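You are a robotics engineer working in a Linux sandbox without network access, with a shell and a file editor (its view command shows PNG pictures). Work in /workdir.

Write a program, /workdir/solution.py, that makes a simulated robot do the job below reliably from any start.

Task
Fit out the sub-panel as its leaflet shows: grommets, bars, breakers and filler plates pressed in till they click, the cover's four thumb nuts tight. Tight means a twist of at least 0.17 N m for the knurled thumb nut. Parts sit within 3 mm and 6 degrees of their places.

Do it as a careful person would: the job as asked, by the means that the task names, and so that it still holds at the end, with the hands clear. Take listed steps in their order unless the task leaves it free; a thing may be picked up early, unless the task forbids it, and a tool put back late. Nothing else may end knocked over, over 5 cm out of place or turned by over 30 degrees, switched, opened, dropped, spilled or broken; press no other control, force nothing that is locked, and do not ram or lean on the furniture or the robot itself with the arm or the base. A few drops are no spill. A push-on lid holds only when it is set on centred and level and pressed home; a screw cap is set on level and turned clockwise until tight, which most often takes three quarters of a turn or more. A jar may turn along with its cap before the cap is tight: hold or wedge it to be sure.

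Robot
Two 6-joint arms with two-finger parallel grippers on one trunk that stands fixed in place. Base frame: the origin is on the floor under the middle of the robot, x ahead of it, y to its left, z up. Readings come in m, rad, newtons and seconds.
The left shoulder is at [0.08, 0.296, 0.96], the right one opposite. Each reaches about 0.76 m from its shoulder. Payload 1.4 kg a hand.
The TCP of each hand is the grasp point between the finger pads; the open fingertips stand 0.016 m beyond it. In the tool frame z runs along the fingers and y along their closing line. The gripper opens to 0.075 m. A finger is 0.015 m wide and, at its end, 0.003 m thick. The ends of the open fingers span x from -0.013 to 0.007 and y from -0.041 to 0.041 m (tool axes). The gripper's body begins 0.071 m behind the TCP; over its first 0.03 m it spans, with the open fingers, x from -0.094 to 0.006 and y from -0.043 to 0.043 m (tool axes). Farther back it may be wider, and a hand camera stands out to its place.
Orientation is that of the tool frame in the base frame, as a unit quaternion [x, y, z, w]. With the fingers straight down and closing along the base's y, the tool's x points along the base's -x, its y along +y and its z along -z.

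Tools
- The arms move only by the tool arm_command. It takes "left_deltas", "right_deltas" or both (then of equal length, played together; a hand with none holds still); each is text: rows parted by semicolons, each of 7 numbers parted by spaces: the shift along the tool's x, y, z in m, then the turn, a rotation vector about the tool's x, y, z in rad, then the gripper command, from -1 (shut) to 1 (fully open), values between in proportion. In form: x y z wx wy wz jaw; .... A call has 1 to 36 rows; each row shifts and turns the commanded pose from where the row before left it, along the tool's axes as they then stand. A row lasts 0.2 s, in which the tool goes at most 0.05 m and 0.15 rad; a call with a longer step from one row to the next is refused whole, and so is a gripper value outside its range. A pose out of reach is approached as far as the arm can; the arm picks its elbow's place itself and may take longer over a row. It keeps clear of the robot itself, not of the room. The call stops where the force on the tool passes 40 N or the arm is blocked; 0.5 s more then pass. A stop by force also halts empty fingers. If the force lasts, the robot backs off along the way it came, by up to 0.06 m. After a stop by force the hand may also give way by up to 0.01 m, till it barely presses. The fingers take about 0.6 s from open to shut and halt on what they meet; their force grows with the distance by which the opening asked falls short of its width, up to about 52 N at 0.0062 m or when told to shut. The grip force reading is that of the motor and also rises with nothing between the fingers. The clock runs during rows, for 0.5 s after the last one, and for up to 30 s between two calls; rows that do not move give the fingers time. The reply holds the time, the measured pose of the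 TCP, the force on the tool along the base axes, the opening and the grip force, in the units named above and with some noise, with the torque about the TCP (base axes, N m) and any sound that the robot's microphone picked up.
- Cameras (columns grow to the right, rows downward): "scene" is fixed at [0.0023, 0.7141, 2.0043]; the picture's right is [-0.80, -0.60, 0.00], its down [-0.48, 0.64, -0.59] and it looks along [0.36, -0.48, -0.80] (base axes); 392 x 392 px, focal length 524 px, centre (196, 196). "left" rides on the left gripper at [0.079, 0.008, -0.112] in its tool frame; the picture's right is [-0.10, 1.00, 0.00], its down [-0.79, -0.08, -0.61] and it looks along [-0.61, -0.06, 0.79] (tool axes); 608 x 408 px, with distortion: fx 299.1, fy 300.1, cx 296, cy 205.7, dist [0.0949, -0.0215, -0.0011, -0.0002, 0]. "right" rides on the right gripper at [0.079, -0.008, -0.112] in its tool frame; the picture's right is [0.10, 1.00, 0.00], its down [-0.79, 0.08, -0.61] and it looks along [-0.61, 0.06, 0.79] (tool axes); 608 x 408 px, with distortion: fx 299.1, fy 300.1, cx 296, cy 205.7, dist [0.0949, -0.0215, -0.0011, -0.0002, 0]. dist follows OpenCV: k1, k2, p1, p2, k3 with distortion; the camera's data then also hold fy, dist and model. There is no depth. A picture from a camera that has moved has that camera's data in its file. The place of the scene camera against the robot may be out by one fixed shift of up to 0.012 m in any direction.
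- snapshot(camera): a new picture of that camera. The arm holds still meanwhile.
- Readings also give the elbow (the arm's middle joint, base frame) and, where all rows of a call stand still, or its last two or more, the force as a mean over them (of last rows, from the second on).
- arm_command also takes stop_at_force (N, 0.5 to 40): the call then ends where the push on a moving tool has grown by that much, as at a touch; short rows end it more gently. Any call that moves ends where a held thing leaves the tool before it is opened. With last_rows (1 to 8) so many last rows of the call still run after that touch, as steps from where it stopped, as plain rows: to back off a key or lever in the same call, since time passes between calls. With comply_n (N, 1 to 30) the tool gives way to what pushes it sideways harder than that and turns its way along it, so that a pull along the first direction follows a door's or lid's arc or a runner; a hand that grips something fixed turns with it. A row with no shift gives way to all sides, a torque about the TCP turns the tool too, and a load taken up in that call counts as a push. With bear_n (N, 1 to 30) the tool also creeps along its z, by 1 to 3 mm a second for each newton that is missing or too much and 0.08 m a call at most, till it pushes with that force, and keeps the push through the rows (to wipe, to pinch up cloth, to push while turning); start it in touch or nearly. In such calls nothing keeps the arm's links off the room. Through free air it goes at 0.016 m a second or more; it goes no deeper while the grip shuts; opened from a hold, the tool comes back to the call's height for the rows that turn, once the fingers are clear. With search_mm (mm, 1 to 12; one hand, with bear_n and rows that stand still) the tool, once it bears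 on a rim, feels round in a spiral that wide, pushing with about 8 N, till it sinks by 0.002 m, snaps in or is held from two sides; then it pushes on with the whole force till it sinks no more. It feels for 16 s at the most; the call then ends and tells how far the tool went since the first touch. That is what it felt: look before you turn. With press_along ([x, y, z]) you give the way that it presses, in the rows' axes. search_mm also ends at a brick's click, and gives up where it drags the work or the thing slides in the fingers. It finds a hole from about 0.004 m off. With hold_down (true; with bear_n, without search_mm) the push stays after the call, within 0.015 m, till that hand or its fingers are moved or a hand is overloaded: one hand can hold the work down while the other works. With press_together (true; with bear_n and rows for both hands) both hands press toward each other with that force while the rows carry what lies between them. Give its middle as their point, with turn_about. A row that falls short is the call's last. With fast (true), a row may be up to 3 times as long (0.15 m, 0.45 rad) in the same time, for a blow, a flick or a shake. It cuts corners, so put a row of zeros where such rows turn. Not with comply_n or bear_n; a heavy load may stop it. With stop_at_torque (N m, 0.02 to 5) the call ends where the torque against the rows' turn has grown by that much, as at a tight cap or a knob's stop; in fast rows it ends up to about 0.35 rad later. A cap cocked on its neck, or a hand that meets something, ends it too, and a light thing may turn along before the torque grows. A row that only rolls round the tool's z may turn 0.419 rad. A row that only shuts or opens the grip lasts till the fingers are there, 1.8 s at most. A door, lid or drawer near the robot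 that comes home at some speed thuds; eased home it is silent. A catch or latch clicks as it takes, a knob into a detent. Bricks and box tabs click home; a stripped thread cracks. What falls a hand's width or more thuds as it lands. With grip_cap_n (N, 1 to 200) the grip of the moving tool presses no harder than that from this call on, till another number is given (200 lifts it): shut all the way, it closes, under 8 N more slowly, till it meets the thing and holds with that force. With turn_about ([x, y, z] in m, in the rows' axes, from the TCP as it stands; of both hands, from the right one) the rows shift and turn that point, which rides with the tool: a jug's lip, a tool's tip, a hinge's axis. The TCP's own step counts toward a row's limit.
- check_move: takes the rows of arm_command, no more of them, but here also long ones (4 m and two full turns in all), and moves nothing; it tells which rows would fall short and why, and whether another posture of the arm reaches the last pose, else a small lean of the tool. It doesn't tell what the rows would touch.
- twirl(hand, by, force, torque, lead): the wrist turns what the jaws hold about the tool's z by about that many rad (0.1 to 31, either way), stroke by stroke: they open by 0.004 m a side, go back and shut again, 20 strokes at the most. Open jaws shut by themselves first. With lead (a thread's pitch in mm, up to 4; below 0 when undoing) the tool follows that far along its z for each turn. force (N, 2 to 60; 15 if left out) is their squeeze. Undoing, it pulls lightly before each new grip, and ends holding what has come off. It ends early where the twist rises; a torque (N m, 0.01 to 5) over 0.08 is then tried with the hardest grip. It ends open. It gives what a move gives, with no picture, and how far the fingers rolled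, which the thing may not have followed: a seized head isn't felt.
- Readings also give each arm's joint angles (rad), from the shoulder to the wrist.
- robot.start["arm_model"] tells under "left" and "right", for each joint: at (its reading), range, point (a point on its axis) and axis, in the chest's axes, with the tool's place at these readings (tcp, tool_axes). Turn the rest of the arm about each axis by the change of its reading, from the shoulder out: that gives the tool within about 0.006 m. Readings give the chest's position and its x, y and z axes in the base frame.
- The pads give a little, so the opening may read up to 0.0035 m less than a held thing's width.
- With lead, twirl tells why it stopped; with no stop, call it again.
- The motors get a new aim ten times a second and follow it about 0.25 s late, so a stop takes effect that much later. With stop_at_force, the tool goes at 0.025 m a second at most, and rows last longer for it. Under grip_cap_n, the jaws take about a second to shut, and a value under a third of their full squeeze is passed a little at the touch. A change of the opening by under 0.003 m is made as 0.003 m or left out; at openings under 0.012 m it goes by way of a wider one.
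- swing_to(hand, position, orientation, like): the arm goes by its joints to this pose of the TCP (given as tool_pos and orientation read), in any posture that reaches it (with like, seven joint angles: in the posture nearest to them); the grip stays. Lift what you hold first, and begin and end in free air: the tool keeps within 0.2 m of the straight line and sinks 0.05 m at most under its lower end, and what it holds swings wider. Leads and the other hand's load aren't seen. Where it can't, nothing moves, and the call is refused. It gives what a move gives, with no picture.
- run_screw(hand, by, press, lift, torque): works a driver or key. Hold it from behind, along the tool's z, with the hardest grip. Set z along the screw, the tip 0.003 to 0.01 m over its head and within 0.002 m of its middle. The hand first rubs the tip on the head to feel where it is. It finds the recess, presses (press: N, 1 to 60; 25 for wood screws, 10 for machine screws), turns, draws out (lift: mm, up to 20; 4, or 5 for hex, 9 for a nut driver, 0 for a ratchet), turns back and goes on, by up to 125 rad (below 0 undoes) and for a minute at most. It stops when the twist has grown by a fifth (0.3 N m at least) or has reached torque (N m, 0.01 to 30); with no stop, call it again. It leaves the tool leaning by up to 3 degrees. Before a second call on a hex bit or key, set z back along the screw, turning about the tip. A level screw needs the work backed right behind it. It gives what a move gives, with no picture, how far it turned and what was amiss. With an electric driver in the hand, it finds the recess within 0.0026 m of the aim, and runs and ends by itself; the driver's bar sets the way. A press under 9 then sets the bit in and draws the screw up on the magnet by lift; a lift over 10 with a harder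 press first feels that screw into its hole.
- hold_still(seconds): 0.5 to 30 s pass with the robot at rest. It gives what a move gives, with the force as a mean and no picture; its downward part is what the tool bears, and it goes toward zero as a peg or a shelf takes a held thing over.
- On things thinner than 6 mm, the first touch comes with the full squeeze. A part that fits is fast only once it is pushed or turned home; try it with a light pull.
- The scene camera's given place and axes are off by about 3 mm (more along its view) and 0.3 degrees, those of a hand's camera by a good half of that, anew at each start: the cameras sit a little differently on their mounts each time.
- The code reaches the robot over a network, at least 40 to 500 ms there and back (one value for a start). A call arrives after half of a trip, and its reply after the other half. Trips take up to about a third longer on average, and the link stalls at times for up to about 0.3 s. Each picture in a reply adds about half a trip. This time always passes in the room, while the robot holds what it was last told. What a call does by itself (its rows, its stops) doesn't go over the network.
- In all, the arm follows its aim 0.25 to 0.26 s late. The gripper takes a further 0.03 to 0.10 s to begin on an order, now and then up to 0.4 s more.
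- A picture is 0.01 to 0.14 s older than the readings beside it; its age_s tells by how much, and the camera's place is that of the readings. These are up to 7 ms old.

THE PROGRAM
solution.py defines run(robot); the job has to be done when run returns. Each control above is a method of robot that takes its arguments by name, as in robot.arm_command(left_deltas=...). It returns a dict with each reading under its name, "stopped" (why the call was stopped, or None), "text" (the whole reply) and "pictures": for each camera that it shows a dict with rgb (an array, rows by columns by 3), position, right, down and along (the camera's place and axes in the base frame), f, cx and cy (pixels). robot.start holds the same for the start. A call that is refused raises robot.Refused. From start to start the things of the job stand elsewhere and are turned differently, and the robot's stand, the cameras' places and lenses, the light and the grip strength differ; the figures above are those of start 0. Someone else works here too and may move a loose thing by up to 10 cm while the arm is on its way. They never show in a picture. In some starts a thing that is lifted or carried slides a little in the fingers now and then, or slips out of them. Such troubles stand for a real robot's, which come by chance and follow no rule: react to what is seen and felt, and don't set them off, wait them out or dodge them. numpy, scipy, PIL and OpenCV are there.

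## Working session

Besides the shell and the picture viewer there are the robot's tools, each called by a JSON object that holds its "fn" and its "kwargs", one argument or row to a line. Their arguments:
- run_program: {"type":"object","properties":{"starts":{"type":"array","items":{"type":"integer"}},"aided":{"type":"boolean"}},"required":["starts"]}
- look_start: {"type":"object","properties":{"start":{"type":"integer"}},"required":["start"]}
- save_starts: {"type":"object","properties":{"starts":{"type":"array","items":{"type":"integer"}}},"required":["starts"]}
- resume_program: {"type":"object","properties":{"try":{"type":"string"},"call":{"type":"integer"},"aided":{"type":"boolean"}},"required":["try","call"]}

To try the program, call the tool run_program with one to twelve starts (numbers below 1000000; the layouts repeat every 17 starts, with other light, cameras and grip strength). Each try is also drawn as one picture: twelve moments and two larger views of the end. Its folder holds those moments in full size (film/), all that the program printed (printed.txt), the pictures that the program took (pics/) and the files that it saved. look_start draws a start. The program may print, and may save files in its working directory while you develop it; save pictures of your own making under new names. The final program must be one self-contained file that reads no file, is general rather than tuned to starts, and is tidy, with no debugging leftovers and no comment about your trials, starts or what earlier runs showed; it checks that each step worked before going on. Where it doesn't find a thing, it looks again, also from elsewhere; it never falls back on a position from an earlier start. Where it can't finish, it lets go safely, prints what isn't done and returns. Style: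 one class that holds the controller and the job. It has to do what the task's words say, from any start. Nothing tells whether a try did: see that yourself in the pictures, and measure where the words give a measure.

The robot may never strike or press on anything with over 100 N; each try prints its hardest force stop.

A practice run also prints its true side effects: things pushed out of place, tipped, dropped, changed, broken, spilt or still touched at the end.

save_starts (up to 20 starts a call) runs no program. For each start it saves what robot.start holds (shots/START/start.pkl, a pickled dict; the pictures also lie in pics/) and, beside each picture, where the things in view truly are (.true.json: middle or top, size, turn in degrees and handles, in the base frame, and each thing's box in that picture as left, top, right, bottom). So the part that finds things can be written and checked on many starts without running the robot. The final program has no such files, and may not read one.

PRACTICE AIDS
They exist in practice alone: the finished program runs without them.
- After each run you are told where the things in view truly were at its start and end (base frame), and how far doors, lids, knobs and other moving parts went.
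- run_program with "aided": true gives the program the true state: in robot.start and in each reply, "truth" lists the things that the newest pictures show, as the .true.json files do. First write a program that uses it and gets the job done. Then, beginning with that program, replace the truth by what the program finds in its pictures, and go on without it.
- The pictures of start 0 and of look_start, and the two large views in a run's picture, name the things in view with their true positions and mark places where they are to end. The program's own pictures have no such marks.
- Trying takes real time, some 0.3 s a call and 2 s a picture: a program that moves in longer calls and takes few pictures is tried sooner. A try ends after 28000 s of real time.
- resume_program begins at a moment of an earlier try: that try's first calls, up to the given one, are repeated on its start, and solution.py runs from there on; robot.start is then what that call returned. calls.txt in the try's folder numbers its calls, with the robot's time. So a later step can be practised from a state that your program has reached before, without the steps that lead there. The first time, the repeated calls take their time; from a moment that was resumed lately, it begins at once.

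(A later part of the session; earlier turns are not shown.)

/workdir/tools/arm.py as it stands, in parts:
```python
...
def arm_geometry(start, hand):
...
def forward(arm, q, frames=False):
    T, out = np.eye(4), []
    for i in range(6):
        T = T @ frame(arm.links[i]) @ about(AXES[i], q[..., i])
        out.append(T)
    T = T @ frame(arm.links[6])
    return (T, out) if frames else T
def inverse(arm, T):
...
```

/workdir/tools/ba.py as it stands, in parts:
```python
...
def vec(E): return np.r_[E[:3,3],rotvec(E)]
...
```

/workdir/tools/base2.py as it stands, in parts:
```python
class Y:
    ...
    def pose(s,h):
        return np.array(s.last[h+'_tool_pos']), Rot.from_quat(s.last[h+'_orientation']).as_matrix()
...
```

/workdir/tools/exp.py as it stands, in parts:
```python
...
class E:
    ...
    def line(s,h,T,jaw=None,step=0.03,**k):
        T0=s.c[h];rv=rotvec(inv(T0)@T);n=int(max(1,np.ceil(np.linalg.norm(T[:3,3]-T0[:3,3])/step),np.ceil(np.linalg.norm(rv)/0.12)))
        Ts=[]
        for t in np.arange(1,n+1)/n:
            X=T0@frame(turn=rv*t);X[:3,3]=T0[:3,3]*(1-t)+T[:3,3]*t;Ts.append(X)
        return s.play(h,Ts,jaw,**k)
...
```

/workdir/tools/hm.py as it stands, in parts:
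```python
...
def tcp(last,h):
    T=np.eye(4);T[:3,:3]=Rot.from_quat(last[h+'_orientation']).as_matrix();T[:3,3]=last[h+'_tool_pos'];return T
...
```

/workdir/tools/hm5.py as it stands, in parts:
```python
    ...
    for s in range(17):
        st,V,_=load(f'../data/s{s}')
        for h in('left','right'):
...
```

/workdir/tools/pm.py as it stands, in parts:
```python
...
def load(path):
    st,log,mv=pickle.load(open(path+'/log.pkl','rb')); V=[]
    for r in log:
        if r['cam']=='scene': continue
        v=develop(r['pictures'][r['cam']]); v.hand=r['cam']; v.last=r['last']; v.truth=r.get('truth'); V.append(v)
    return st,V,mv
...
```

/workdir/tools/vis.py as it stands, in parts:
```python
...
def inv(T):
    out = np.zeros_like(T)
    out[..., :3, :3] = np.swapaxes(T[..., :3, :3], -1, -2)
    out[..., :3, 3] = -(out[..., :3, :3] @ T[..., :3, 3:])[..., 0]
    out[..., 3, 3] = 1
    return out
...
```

View /tmp/m.png

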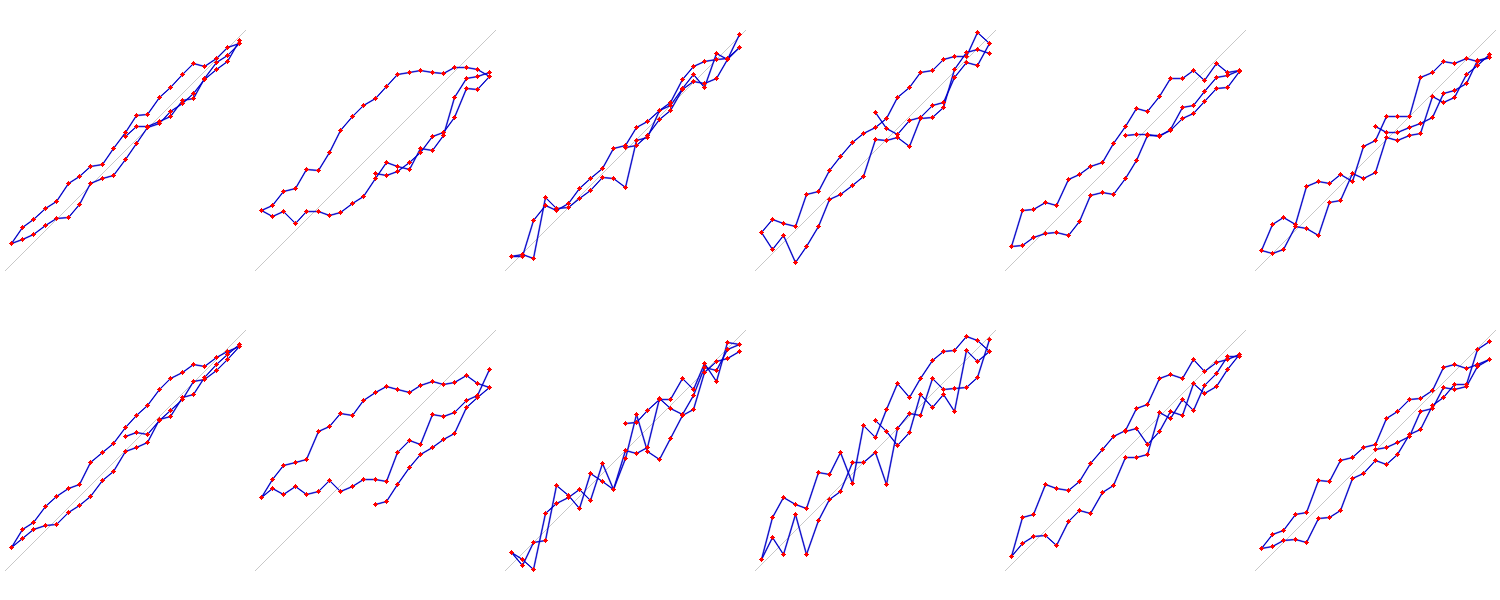

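```bash
cd /workdir/tools && python - <<'EOF'
from hm import *
st,V,mv=load('../runs/011_start0'); h='right'; A=arm_geometry(st,h); m=[x for x in mv if x[0]==h]
qc=np.array([inverse(A,x[1]) for x in m]); qr=np.array([(np.array(x[2][h+'_joint angles'])[[0,1,3,4,5,6]]-A.zero)*A.sign for x in m])
print(m[5][2]['right_joint angles'],m[5][2]['right_tool_pos'],m[5][2]['right_orientation'],m[5][2]['right_elbow']); print(m[5][2]['text'])
E=np.array([vec(inv(forward(A,q))@tcp(x[2],h)) for q,x in zip(qr,m)])*1000; print(E.mean(0).round(2),E.std(0).round(2))
im=np.full((600,1500,3),255,np.uint8)
for k,sl in enumerate((slice(1,52),slice(53,104))):
    q0=qc[sl][0]
    for j in range(6):
        o=np.array([125+250*j,150+300*k]); cv2.line(im,tuple(o+(-120,120)),tuple(o+(120,-120)),(200,200,200))
        p=(o+np.c_[qc[sl,j]-q0[j],-qr[sl,j]+q0[j]]*3800).astype(np.int32); cv2.polylines(im,[p],False,(200,0,0),1,cv2.LINE_AA)
        for a in p: cv2.circle(im,tuple(a),2,(0,0,255),-1)
cv2.imwrite('/tmp/m.png',im)
p=st['pictures']['right']; print({k:v for k,v in p.items() if k!='rgb'})
EOF
```

```text
[-0.01, 0.421, 0.0, 1.429, 1.049, 1.571, 0.162] [0.4553, -0.297, 0.9472] [0.086, 0.989, 0.009, 0.121] [0.188, -0.3008, 1.2011]
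time: 9.6
left_tool_pos: [0.2936, 0.3857, 0.9998]
left_orientation: [-0.176, 0.984, 0.011, 0.037]
left_force: [1.4, 0.4, 0.6]
left_moment: [0.04, 0.03, 0.06]
left_width: 0.0
left_grip_force: 39.1
left_joint angles: [-0.347, 0.01, 0.0, 1.726, 1.328, 1.58, 0.005]
left_elbow: [0.0809, 0.308, 1.2238]
right_tool_pos: [0.4553, -0.297, 0.9472]
right_orientation: [0.086, 0.989, 0.009, 0.121]
right_force: [-0.2, 0.2, -0.1]
right_moment: [0.06, 0.03, 0.05]
right_width: 0.0
right_grip_force: 39.9
right_joint angles: [-0.01, 0.421, 0.0, 1.429, 1.049, 1.571, 0.162]
right_elbow: [0.188, -0.3008, 1.2011]
right joints allow a turn about the tool's z of: [1.92, -2.269]
chest position: [-0.0001, 0.0001, 0.96]
chest axes: [[1.0, 0.0, 0.0], [0.0, 1.0, 0.0], [0.0, 0.0, 1.0]]
[ 0.02  0.09 -0.01 -0.24 -0.04 -0.11] [0.3  0.33 0.27 0.99 1.22 1.06]
{'position': array([ 0.1873, -0.0679,  1.1147]), 'right': array([-0.1006,  0.9948,  0.0133]), 'down': array([0.7869, 0.0714, 0.613 ]), 'along': array([ 0.6089,  0.0721, -0.79  ]), 'f': 299.1, 'cx': 296.0, 'cy': 205.7, 'fy': 300.1, 'dist': array([ 0.0949, -0.0215, -0.0011, -0.0002,  0.    ]), 'model': 'radial', 'age_s': 0.107}
```

View /tmp/m.png

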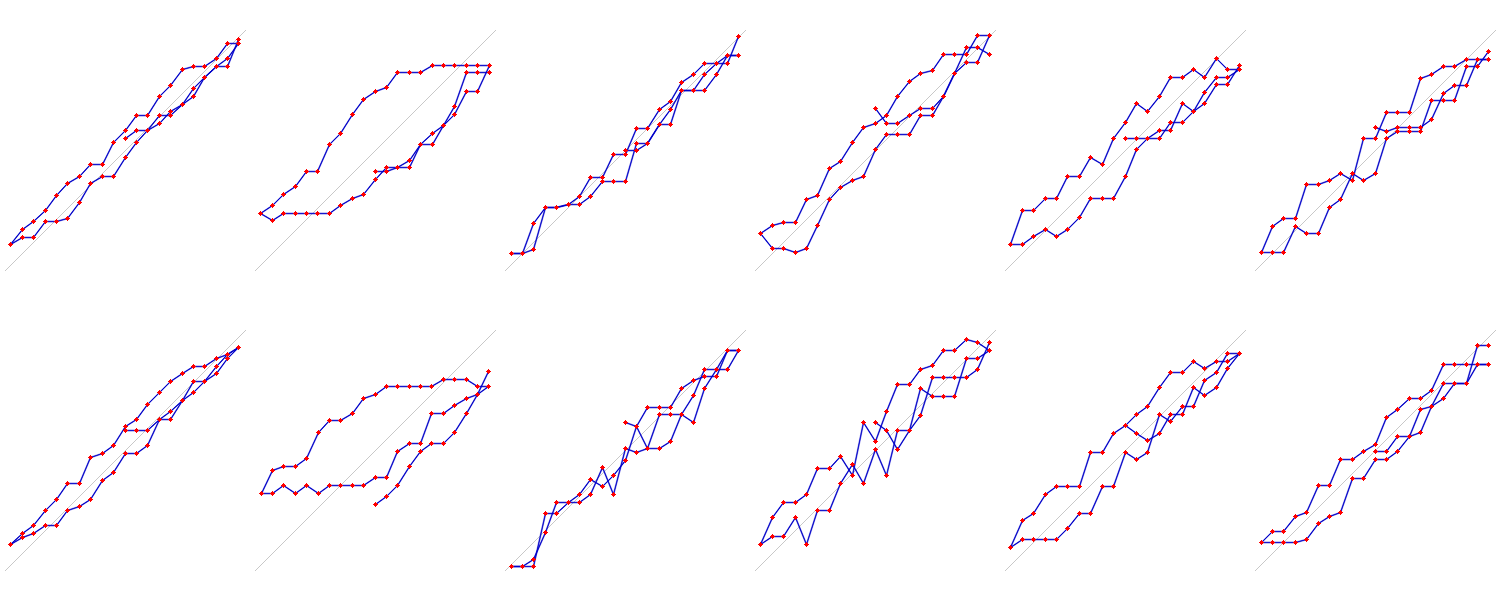

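```bash
cd /workdir/tools && python - <<'EOF'
from hm import *
ims=[]
for s in range(1,17):
    st,V,_=load(f'../data/s{s}'); v=[v for v in V if v.hand=='left'][1]
    im=cv2.rotate(v.rgb[:260].astype(np.uint8),cv2.ROTATE_180)[...,::-1]; im=cv2.resize(im,None,fx=.8,fy=.8,interpolation=cv2.INTER_AREA).copy(); cv2.putText(im,str(s),(3,14),0,.5,(0,255,255),1); ims.append(im)
cv2.imwrite('/tmp/m.png',np.vstack([np.hstack(ims[i:i+4]) for i in range(0,16,4)]))
EOF
```

```text
(no output)
```

View /tmp/m.png

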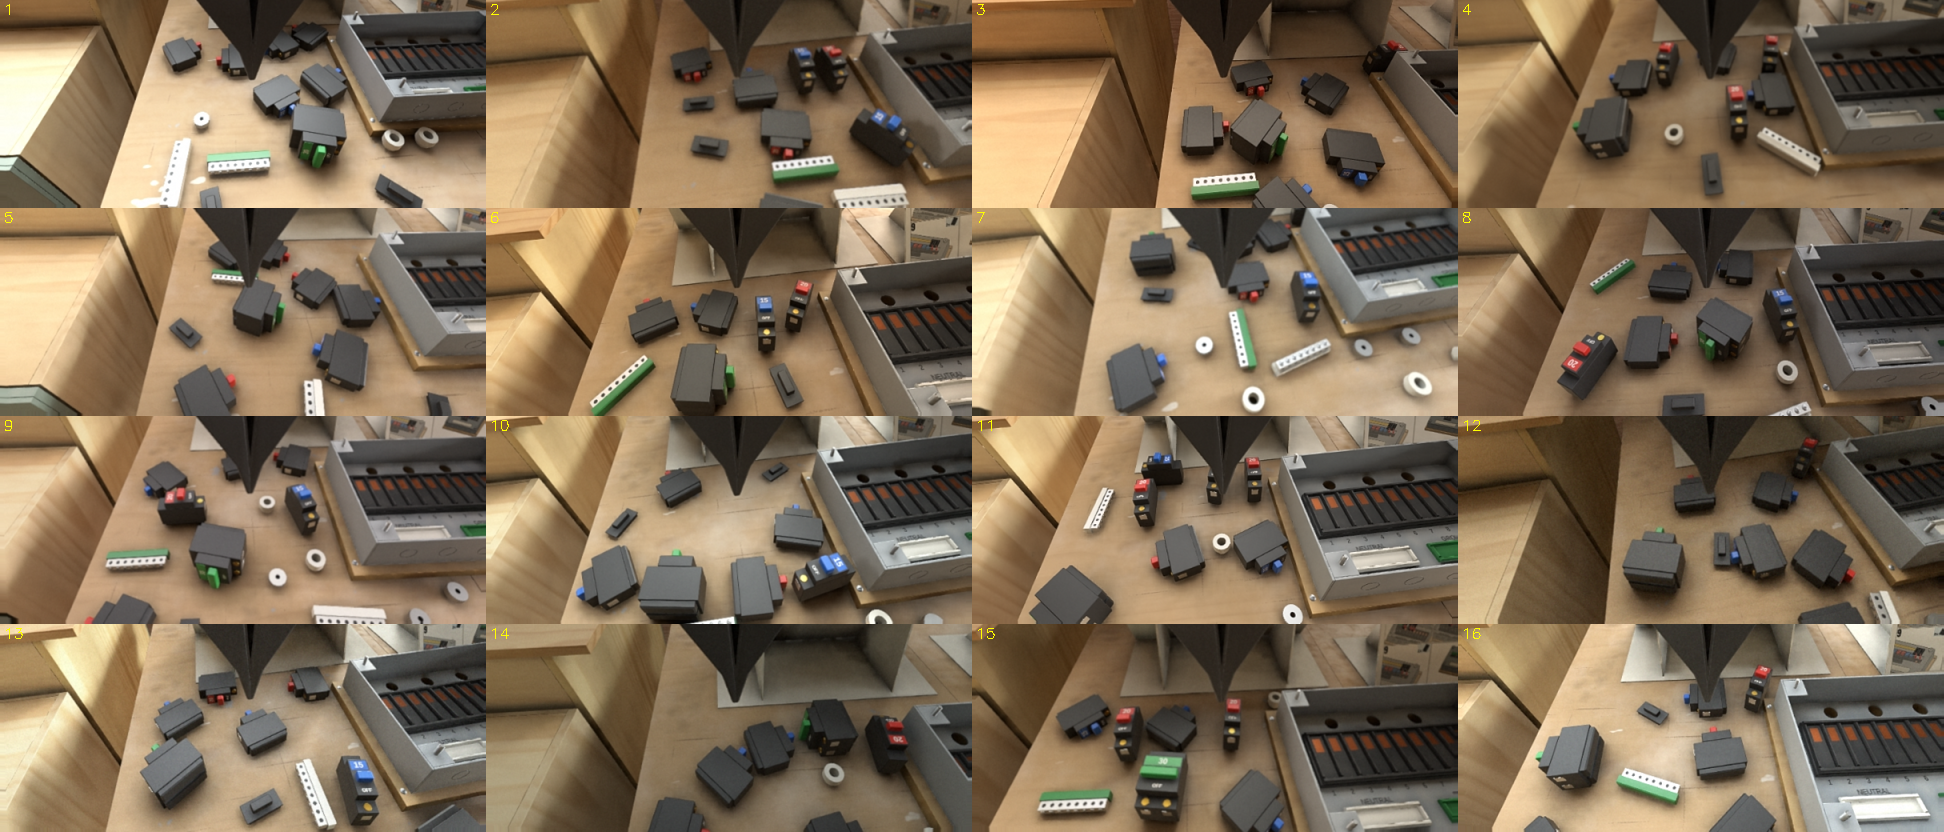

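```bash
mkdir -p /workdir/src && cd /workdir/src && cat > a_geom.py <<'EOF'
"""Fit out the sub-panel: grommets, bars, breakers, cover, thumb nuts and filler plates.

Everything is found by fitting solid models to the hand cameras' pictures. The panel also serves as the
target on which the arms' readings are calibrated. Poses are 4 x 4 matrices in metres; models are drawn in mm.
"""
from functools import lru_cache
from types import SimpleNamespace as NS

import cv2
import numpy as np
from scipy.optimize import least_squares
from scipy.spatial import ConvexHull
from scipy.spatial.transform import Rotation

# ---------------------------------------------------------------- poses

X, Y, Z = 0, 1, 2
UP = np.array([0.0, 0.0, 1.0])


def frame(shift=(0, 0, 0), turn=(0, 0, 0)):
    shift, turn = np.broadcast_arrays(np.asarray(shift, float), np.asarray(turn, float))
    T = np.zeros(shift.shape[:-1] + (4, 4))
    T[..., :3, :3] = Rotation.from_rotvec(turn.reshape(-1, 3).copy()).as_matrix().reshape(T[..., :3, :3].shape)
    T[..., :3, 3], T[..., 3, 3] = shift, 1
    return T


def about(axis, angle):
    angle = np.asarray(angle, float)
    T = np.zeros(angle.shape + (4, 4))
    i, j = (axis + 1) % 3, (axis + 2) % 3
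    T[..., axis, axis] = T[..., 3, 3] = 1
    T[..., i, i] = T[..., j, j] = np.cos(angle)
    T[..., j, i] = np.sin(angle)
    T[..., i, j] = -T[..., j, i]
    return T


def inv(T):
    out = np.zeros_like(T)
    out[..., :3, :3] = np.swapaxes(T[..., :3, :3], -1, -2)
    out[..., :3, 3] = -(out[..., :3, :3] @ T[..., :3, 3:])[..., 0]
    out[..., 3, 3] = 1
    return out


def put(T, points):
    """Points (n, 3) carried by one pose or by each of a stack of poses; one point by one pose."""
    points = np.asarray(points, float)
    shift = T[..., :3, 3] if points.ndim == 1 else T[..., None, :3, 3]
    return points @ np.swapaxes(T[..., :3, :3], -1, -2) + shift


def twist(T):
    """A pose as its shift and rotation vector."""
    turn = Rotation.from_matrix(T[..., :3, :3].reshape(-1, 3, 3)).as_rotvec()
    return np.concatenate([T[..., :3, 3], turn.reshape(T.shape[:-2] + (3,))], -1)


def untwist(v):
    return frame(v[..., :3], v[..., 3:])


def lifted(T, height):
    return frame(np.multiply.outer(height, UP)) @ T


def norm(v):
    return np.linalg.norm(v, axis=-1)


def grid(*axes):
    return np.stack(np.meshgrid(*axes, indexing='ij'), -1).reshape(-1, len(axes))


# ---------------------------------------------------------------- the arm

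AXES = (Z, Y, Y, Y, X, Z)
JOINTS = [0, 1, 3, 4, 5, 6]
MASSES = ((1, (0, 0, 0.13), 1.2), (2, (-0.04, 0, 0.12), 0.9), (3, (0, 0, 0.04), 0.4), (4, (0, 0, 0.02), 0.4),
          (5, (0, 0, 0.07), 0.6))


def arm_geometry(model, chest):
    """Links and limits of an arm, with its joints counted from the upright posture."""
    at, axis, point, limits = (np.array(model[key])[JOINTS] for key in ('at', 'axis', 'point', 'range'))
    side = np.sign(axis[0, Z])
    sign, zero = np.array([side, 1, 1, 1, side, side]), np.array([0, 0, 0, 0, np.pi / 2, 0])
    q = (at - zero) * sign
    point = np.vstack([point, model['tcp']]) + chest
    point[4] = point[5] = point[5] + axis[5] * ((point[4] - point[5]) @ axis[5])
    links, T = [], np.eye(4)
    for i in range(7):
        links.append(put(inv(T), point[i]))
        T = T @ frame(links[-1]) @ (about(AXES[i], q[i]) if i < 6 else np.eye(4))
    limits = np.sort((limits - zero[:, None]) * sign[:, None], 1)
    return NS(links=np.array(links), shifts=frame(links), limits=limits, sign=sign, zero=zero)


def link_frames(arm, q):
    T, out = np.eye(4), []
    for i in range(6):
        T = T @ arm.shifts[i] @ about(AXES[i], q[..., i])
        out.append(T)
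    return out + [T @ arm.shifts[6]]


def forward(arm, q):
    return link_frames(arm, q)[6]


def inverse(arm, T):
    L, R = arm.links, T[..., :3, :3]
    wrist = T[..., :3, 3] - R @ L[6] - L[0]
    q0 = np.arctan2(wrist[..., Y], wrist[..., X])
    M = about(Z, -q0)[..., :3, :3] @ R
    pitch = np.arctan2(M[..., 0, 2], M[..., 2, 2]) % (2 * np.pi)
    r = np.hypot(wrist[..., X], wrist[..., Y]) - L[1, X] - L[4, Z] * np.sin(pitch)
    h = wrist[..., Z] - L[1, Z] - L[4, Z] * np.cos(pitch)
    upper, fore = L[2, Z], np.hypot(L[3, X], L[3, Z])
    elbow = np.arccos(((r * r + h * h - upper ** 2 - fore ** 2) / (2 * upper * fore)).clip(-1, 1))
    q1 = np.arctan2(r, h) - np.arctan2(fore * np.sin(elbow), upper + fore * np.cos(elbow))
    q2 = elbow + np.arctan2(-L[3, X], L[3, Z])
    return np.stack([q0, q1, q2, pitch - q1 - q2, -np.arcsin(M[..., 1, 2].clip(-1, 1)),
                     np.arctan2(M[..., 1, 0], M[..., 1, 1])], -1)


def slack(arm, q):
    """How far a posture is from the joints' limits and from a stretched elbow."""
    return np.minimum(np.minimum(q - arm.limits[:, 0], arm.limits[:, 1] - q).min(-1), q[..., 2] - 0.45)


def sag(arm, q):
    """What the joints give under the arm's weight, unseen by the motors."""
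    F = link_frames(arm, q)
    torque = np.zeros(q.shape)
    for j in (3, 4):
        for link, centre, mass in MASSES:
            if link >= j:
                lever = F[link][..., :3, :3] @ np.array(centre) + F[link][..., :3, 3] - F[j][..., :3, 3]
                torque[..., j] -= (np.cross(lever, 9.81 * mass * UP) * F[j][..., :3, AXES[j]]).sum(-1)
    return np.array([0, 0, 0, 0.009, 0, 0]) * torque + np.array([0, 0, 0, 0.002, 0.004, 0]) * np.tanh(torque / 0.1)


EOF
cat > b_vision.py <<'EOF'
# ---------------------------------------------------------------- solid models and their fit to pictures

PAINTS = dict(wood=(165, 130, 92), board=(140, 100, 50), steel=(128, 128, 130), black=(48, 45, 42), hole=(40, 28, 16),
              copper=(215, 120, 65), white=(205, 198, 185), metal=(175, 172, 166), green=(40, 120, 50),
              red=(190, 45, 40), blue=(45, 85, 175), brass=(200, 155, 50), yellow=(215, 160, 25), hand=(55, 53, 50))
PAINT = {name: i for i, name in enumerate(PAINTS)}
TINT = np.log(np.array(list(PAINTS.values()), float) + 20)
OPPONENT = np.array([[1 / 3, 1 / 3, 1 / 3], [0.9, -0.9, 0], [0.45, 0.45, -0.9]])


def solid(paint, corners, step=2.5, edges=True):
    """A convex solid, with marks spread along its edges."""
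    pts = np.array(corners, float) / 1000
    hull = ConvexHull(pts)
    planes, face = np.unique(np.round(hull.equations, 6) + 0.0, axis=0, return_inverse=True)
    marks = []
    for i, neighbours in enumerate(hull.neighbors if edges else []):
        for j in neighbours:
            if i < j and face[i] != face[j]:
                a, b = pts[list(set(hull.simplices[i]) & set(hull.simplices[j]))]
                count = max(1, round(norm(b - a) * 1000 / step))
                for t in (np.arange(count) + 0.5) / count:
                    marks.append([*(a + t * (b - a)), *(b - a) / norm(b - a), *planes[face[i], :3], *planes[face[j], :3]])
    low, high = pts.min(0), pts.max(0)
    return NS(paint=PAINT[paint], planes=planes, pts=pts, faces=pts[hull.simplices], normals=hull.equations[:, :3],
              low=low, high=high, radius=norm(pts - (low + high) / 2).max(), marks=np.array(marks).reshape(-1, 12))


def box(paint, x, y, z, **options):
    """x and y are spans, or lengths about zero."""
    x, y = [(-v / 2, v / 2) if np.isscalar(v) else v for v in (x, y)]
    return solid(paint, grid(x, y, z), **options)


def rod(paint, at, diameter, span, axis=Z, sides=16, **options):
    angle = (np.arange(sides) + 0.5) * 2 * np.pi / sides
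    radius = np.resize(diameter, 2) / 2 / np.cos(np.pi / sides) ** 0.67
    pts = np.array([(at[0] + r * np.cos(a), at[1] + r * np.sin(a), h) for a in angle for r, h in zip(radius, span)])
    return solid(paint, pts[:, {Z: [0, 1, 2], Y: [0, 2, 1]}[axis]], **options)


def shape(solids):
    return NS(solids=solids, marks=np.vstack([s.marks for s in solids]),
              owner=np.concatenate([np.full(len(s.marks), i) for i, s in enumerate(solids)]),
              mids=np.array([(s.low + s.high) / 2 for s in solids]), radii=np.array([s.radius for s in solids]),
              low=np.min([s.low for s in solids], 0), high=np.max([s.high for s in solids], 0))


def cast(scene, rays):
    """The nearest hit of each camera ray on a list of (shape, pose in the camera's frame)."""
    n = len(rays)
    hit = NS(depth=np.full(n, 9.0), thing=np.full(n, -1), solid=np.full(n, -1), paint=np.full(n, -1),
             normal=np.zeros((n, 3)))
    length2 = (rays ** 2).sum(1)
    for k, (model, T) in enumerate(scene):
        eye, local = -T[:3, 3] @ T[:3, :3], rays @ T[:3, :3]
        rel = model.mids - eye
        near = (rel ** 2).sum(1)[:, None] - np.maximum(rel @ local.T, 0) ** 2 / length2 < model.radii[:, None] ** 2
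        for i in np.flatnonzero(near.any(1)):
            s, idx = model.solids[i], np.flatnonzero(near[i])
            slope = s.planes[:, :3] @ local[idx].T + 1e-12
            t = -(s.planes[:, :3] @ eye + s.planes[:, 3])[:, None] / slope
            enter = np.where(slope < 0, t, -9)
            first = enter.max(0)
            ok = (first < np.where(slope > 0, t, 9).min(0)) & (first > 0) & (first < hit.depth[idx])
            if ok.any():
                idx = idx[ok]
                hit.depth[idx], hit.thing[idx], hit.solid[idx], hit.paint[idx] = first[ok], k, i, s.paint
                hit.normal[idx] = s.planes[enter[:, ok].argmax(0), :3] @ T[:3, :3].T
    return hit


def develop(picture):
    """A picture freed of its distortion, with the camera's pose as it was read."""
    (h, w), f, centre = picture['rgb'].shape[:2], picture['f'], np.array([picture['cx'], picture['cy']])
    lens = np.array([[f, 0, centre[0]], [0, picture.get('fy', f), centre[1]], [0, 0, 1]])
    f *= 1.06
    ideal = np.array([[f, 0, centre[0]], [0, f, centre[1]], [0, 0, 1]])
    distortion = np.array(picture.get('dist', np.zeros(5)), float)
    mx, my = cv2.initUndistortRectifyMap(lens, distortion, None, ideal, (w, h), cv2.CV_32FC1)
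    rgb = cv2.remap(picture['rgb'].astype(np.float32), mx, my, cv2.INTER_CUBIC, borderMode=cv2.BORDER_REPLICATE)
    axes = Rotation.from_matrix(np.array([picture[key] for key in ('right', 'down', 'along')]).T)
    return NS(log=np.log(cv2.GaussianBlur(rgb.clip(0, 255), (0, 0), 0.8) + 20), f=f, centre=centre, size=np.array([w, h]),
              rgb=rgb.clip(0, 255).astype(np.uint8),  #dbg
              valid=(mx > 1) & (mx < w - 2) & (my > 3) & (my < h - 2), read=frame(picture['position'], axes.as_rotvec()))


def pixels(view, P):
    return P[..., :2] / np.maximum(P[..., 2:], 1e-3) * view.f + view.centre


def rays_at(view, uv):
    return np.c_[(uv - view.centre) / view.f, np.ones(len(uv))]


def sample(image, uv):
    flat = np.asarray(uv, np.float32).reshape(-1, 2)
    where = np.vstack([flat, np.zeros((256 - len(flat) % 256, 2), np.float32)]).reshape(-1, 256, 2)
    out = cv2.remap(image, where, None, cv2.INTER_LINEAR, borderMode=cv2.BORDER_REPLICATE)
    return out.reshape(-1, *image.shape[2:])[:len(flat)].reshape(*uv.shape[:-1], *image.shape[2:])


def outline(view, model, T, others=()):
    """The edge marks of a model that the camera can see, with the colour step expected across each."""
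    m, R = model.marks, T[:3, :3]
    P = put(T, m[:, :3])
    front_a, front_b = (m[:, 6:9] @ R.T * P).sum(1) < 0, (m[:, 9:] @ R.T * P).sum(1) < 0
    smooth = (m[:, 6:9] * m[:, 9:]).sum(1) > 0.85
    uv = pixels(view, P)
    inside = (P[:, Z] > 0.02) & (uv > 3).all(1) & (uv < view.size - 4).all(1)
    idx = np.flatnonzero(np.where(smooth, front_a != front_b, front_a | front_b) & inside)
    idx = idx[view.valid[uv[idx, 1].astype(int), uv[idx, 0].astype(int)]]
    P, uv = P[idx], uv[idx]
    along = pixels(view, P + m[idx, 3:6] @ R.T * 1e-3) - uv
    span = norm(along) + 1e-9
    normal = along[:, ::-1] * (-1, 1) / span[:, None]
    hit = cast([(model, T), *others], rays_at(view, np.vstack([uv + normal * d for d in (-0.15, 0.15, -2, 2)])))
    thing, owner, depth, paint, face = (a.reshape(4, len(idx), *a.shape[1:])
                                        for a in (hit.thing, hit.solid, hit.depth, hit.paint, hit.normal))
    before = depth < P[:, Z] - 0.002
    own = ((thing[:2] == 0) & (owner[:2] == model.owner[idx]) & (np.abs(depth[:2] - P[:, Z]) < 0.002)).any(0)
    covered = before[:2].any(0) | ((thing[2:] != 0) & before[2:]).any(0)
    differs = (paint[2] != paint[3]) | ((face[2] * face[3]).sum(1) < 0.8) | (np.abs(depth[2] - depth[3]) > 0.012)
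    clean = (paint[0] == paint[2]) & (paint[1] == paint[3])
    keep = own & ~covered & differs & clean & (span > 0.25e-3 * view.f / P[:, Z])
    step = np.where((paint[2:] >= 0).all(0)[:, None], TINT[paint[3]] - TINT[paint[2]], 0) @ OPPONENT.T
    return NS(idx=idx[keep], pts=m[idx[keep], :3], normal=normal[keep], step=step[keep], uv=uv[keep])


def matches(view, marks, uv, reach):
    """For each mark: how far across its edge the picture's edge lies, and how sure that is."""
    t = np.arange(-reach - 1.5, reach + 1.6, 0.5)
    profile = sample(view.log, uv[:, None] + marks.normal[:, None] * t[:, None]) @ OPPONENT.T
    slope, t = profile[:, 2:] - profile[:, :-2], t[1:-1]
    size = norm(marks.step)[:, None]
    signed = np.maximum((slope * (marks.step / (size + 1e-9))[:, None]).sum(2), 0)
    r = np.where(size > 0.45, signed, np.abs(slope[..., 0]))
    peak = (r[:, 1:-1] >= r[:, :-2]) & (r[:, 1:-1] > r[:, 2:])
    merit = peak * np.sqrt(r[:, 1:-1]) * np.exp(-0.5 * (t[1:-1] / (0.8 * reach)) ** 2)
    k, found = merit.argmax(1) + 1, merit.max(1) > 0
    a, b, c = (r[np.arange(len(k)), k + d] for d in (-1, 0, 1))
    offset = t[k] + 0.25 * (a - c) / np.minimum(a - 2 * b + c, -1e-6)
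    return found * offset, found * b ** 2 / (b ** 2 + 0.04 ** 2)


def jacobian(view, T, marks):
    """Pixels across each edge per small shift and turn of the model in its own axes."""
    P = put(T, marks.pts)
    g = np.c_[marks.normal, -(marks.normal * P[:, :2]).sum(1) / P[:, Z]] * (view.f / P[:, 2:]) @ T[:3, :3]
    return np.c_[g, np.cross(marks.pts, g)]


def fit(view, model, T, others=(), prior=None, reaches=(8, 5, 3, 2, 1.5), centre=None):
    """Draw a model's pose in the camera's frame onto the picture's edges; None if too little of it shows."""
    prior = stiffness(0.02, 0.2) if prior is None else prior
    back = inv(T if centre is None else centre)
    for reach in reaches:
        marks = outline(view, model, T, others)
        if len(marks.idx) < 10:
            return None
        for _ in range(3):
            offset, sure = matches(view, marks, pixels(view, put(T, marks.pts)), reach)
            J, away, d = jacobian(view, T, marks), twist(back @ T), np.zeros(6)
            for scale in (reach, reach / 2, reach / 3):
                w = sure / (1 + ((offset - J @ d) / scale) ** 2) ** 2 / 4
                info = J.T @ (J * w[:, None])
                d = np.linalg.solve(info + prior, J.T @ (w * offset) - prior @ away)
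            T = T @ untwist(d)
    good = sure * np.exp(-0.5 * ((offset - J @ d) / 0.7) ** 2)
    return NS(T=T, info=info, score=good.mean(), count=len(good), marks=marks, good=good)


def stiffness(shift, turn):
    """The information matrix of a pose that is known to within these spreads."""
    return np.diag(1 / np.r_[np.resize(shift, 3), np.resize(turn, 3)] ** 2)


EOF
cat > c_models.py <<'EOF'
# ---------------------------------------------------------------- the things of the job

PANEL_HEIGHT = 14
PITCH, SLOT_Y, SLOT_Z = 26.3, 15.4, 10.6
HOLES = [(-75.2, 81.2), (0, 81.2), (75.2, 81.2)]
SEAT_X, SEAT_Y = 65.2, -64.1
STUDS = [(-147.4, -87.4), (147.4, 87.4), (147.4, -87.4), (-147.4, 87.4)]
RIM = 62.2


def panel_shape():
    """x runs to the right, y to the back, z up from the panel's floor."""
    solids = [box('steel', 330.6, 210.6, (-2.5, 0), step=8), box('board', 361, 236.6, (-PANEL_HEIGHT, -2.5), step=8),
              box('black', 272, (-21.5, 52.3), (0, SLOT_Z), step=5)]
    for s, paint in ((-1, 'white'), (1, 'green')):
        solids += [box('steel', (s * 162.4, s * 165.3), 210.6, (0, RIM), step=6),
                   box('steel', 330.6, (s * 102.4, s * 105.3), (0, RIM), step=6),
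                   box('black', 272, (SLOT_Y + s * 32.5, SLOT_Y + s * 36.9), (SLOT_Z, 18), step=5),
                   box(paint, (s * SEAT_X - 49.7, s * SEAT_X + 49.7), (SEAT_Y - 12.7, SEAT_Y + 12.7), (0, 8), step=4)]
    for x, y in STUDS:
        solids += [box('steel', np.sign(x) * np.array([132, 165.3]), np.sign(y) * np.array([72, 105.3]), (RIM - 1, RIM)),
                   rod('metal', (x, y), 4.9, (RIM, RIM + 18.2))]
    solids += [rod('hole', at, 20.5, (0, 0.1), sides=24) for at in HOLES]
    for k in range(-5, 6):
        x = k * PITCH
        solids.append(box('black', (x - 2.2, x + 2.2), (-21.5, 52.3), (SLOT_Z, 17.5), edges=abs(k) == 5, step=5))
        if k < 5:
            solids.append(box('copper', (x + 6.65, x + 19.65), (24.4, 47.7), (SLOT_Z, SLOT_Z + 0.1), step=3.5))
    return shape(solids)


def finger_solids(side):
    """One finger in the tool's frame, with its pad on y = 0; rows are x, z and its inner and outer y."""
    pieces = [[(-5.7, 15, 0, 2.2), (6.6, 15, 0, 2.2), (7.9, -14, 0, 6.6), (-27, -14, 0, 6.6)],
              [(7.9, -14, 0, 6.6), (-27, -14, 0, 6.6), (8, -55, 2.9, 23.5), (-50, -55, 0, 23.5), (-46, -35, 0, 14)],
              [(8.5, -55, 2, 24), (-98, -46, 0, 24), (-60, -42, 0, 21), (9, -68, 2, 24), (-98, -68, 0, 24)]]
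    return [solid('hand', [(x, side * y, z) for x, z, *ys in rows for y in ys], step=2, edges=i < 2)
            for i, rows in enumerate(pieces)]


PANEL = panel_shape()
FINGERS = {side: shape(finger_solids(side)) for side in (-1, 1)}
PALM = shape([box('hand', (-94, 9), 92, (-101, -57), edges=False), rod('hand', (-44, 0), 58, (-165, -101), edges=False)])
TABLE = shape([box('wood', 2000, 2000, (-PANEL_HEIGHT - 20, -PANEL_HEIGHT), edges=False)])
EOF
cat > /workdir/tools/dev.py <<'EOF'
import pickle, glob, sys, time
for _f in sorted(glob.glob('/workdir/src/[a-y]_*.py')): exec(compile(open(_f).read(),_f,'exec'))
def draw(v, items, scale=2, crop=None, gamma=1):
    im = cv2.resize((255*(v.rgb/255.)**gamma).astype(np.uint8), None, fx=scale, fy=scale, interpolation=cv2.INTER_CUBIC)
    for uv, col in items:
        for p in uv: cv2.circle(im, tuple(int(x) for x in np.round(((p + 0.5) * scale - 0.5) * 8)), 6, col, -1, cv2.LINE_AA, 3)
    if crop is not None: 
        c=[int(max(0,x)*scale) for x in crop]; im = im[c[1]:c[3], c[0]:c[2]]
    return np.ascontiguousarray(cv2.rotate(im, cv2.ROTATE_180)[..., ::-1])
def sheet(ims,cols,out='/tmp/m.png',labels=None):
    H=max(i.shape[0] for i in ims);W=max(i.shape[1] for i in ims)
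    ims=[cv2.copyMakeBorder(i,0,H-i.shape[0],0,W-i.shape[1],0) for i in ims]
    for i,l in zip(ims,labels or []): cv2.putText(i,str(l),(3,13),0,0.42,(0,255,255),1)
    while len(ims)%cols: ims.append(np.zeros_like(ims[0]))
    cv2.imwrite(out,np.vstack([np.hstack(ims[i:i+cols]) for i in range(0,len(ims),cols)]))
def tcp(last,h): return frame(last[h+'_tool_pos'],Rotation.from_quat(last[h+'_orientation']).as_rotvec())
EOF
```

```text
(no output)
```

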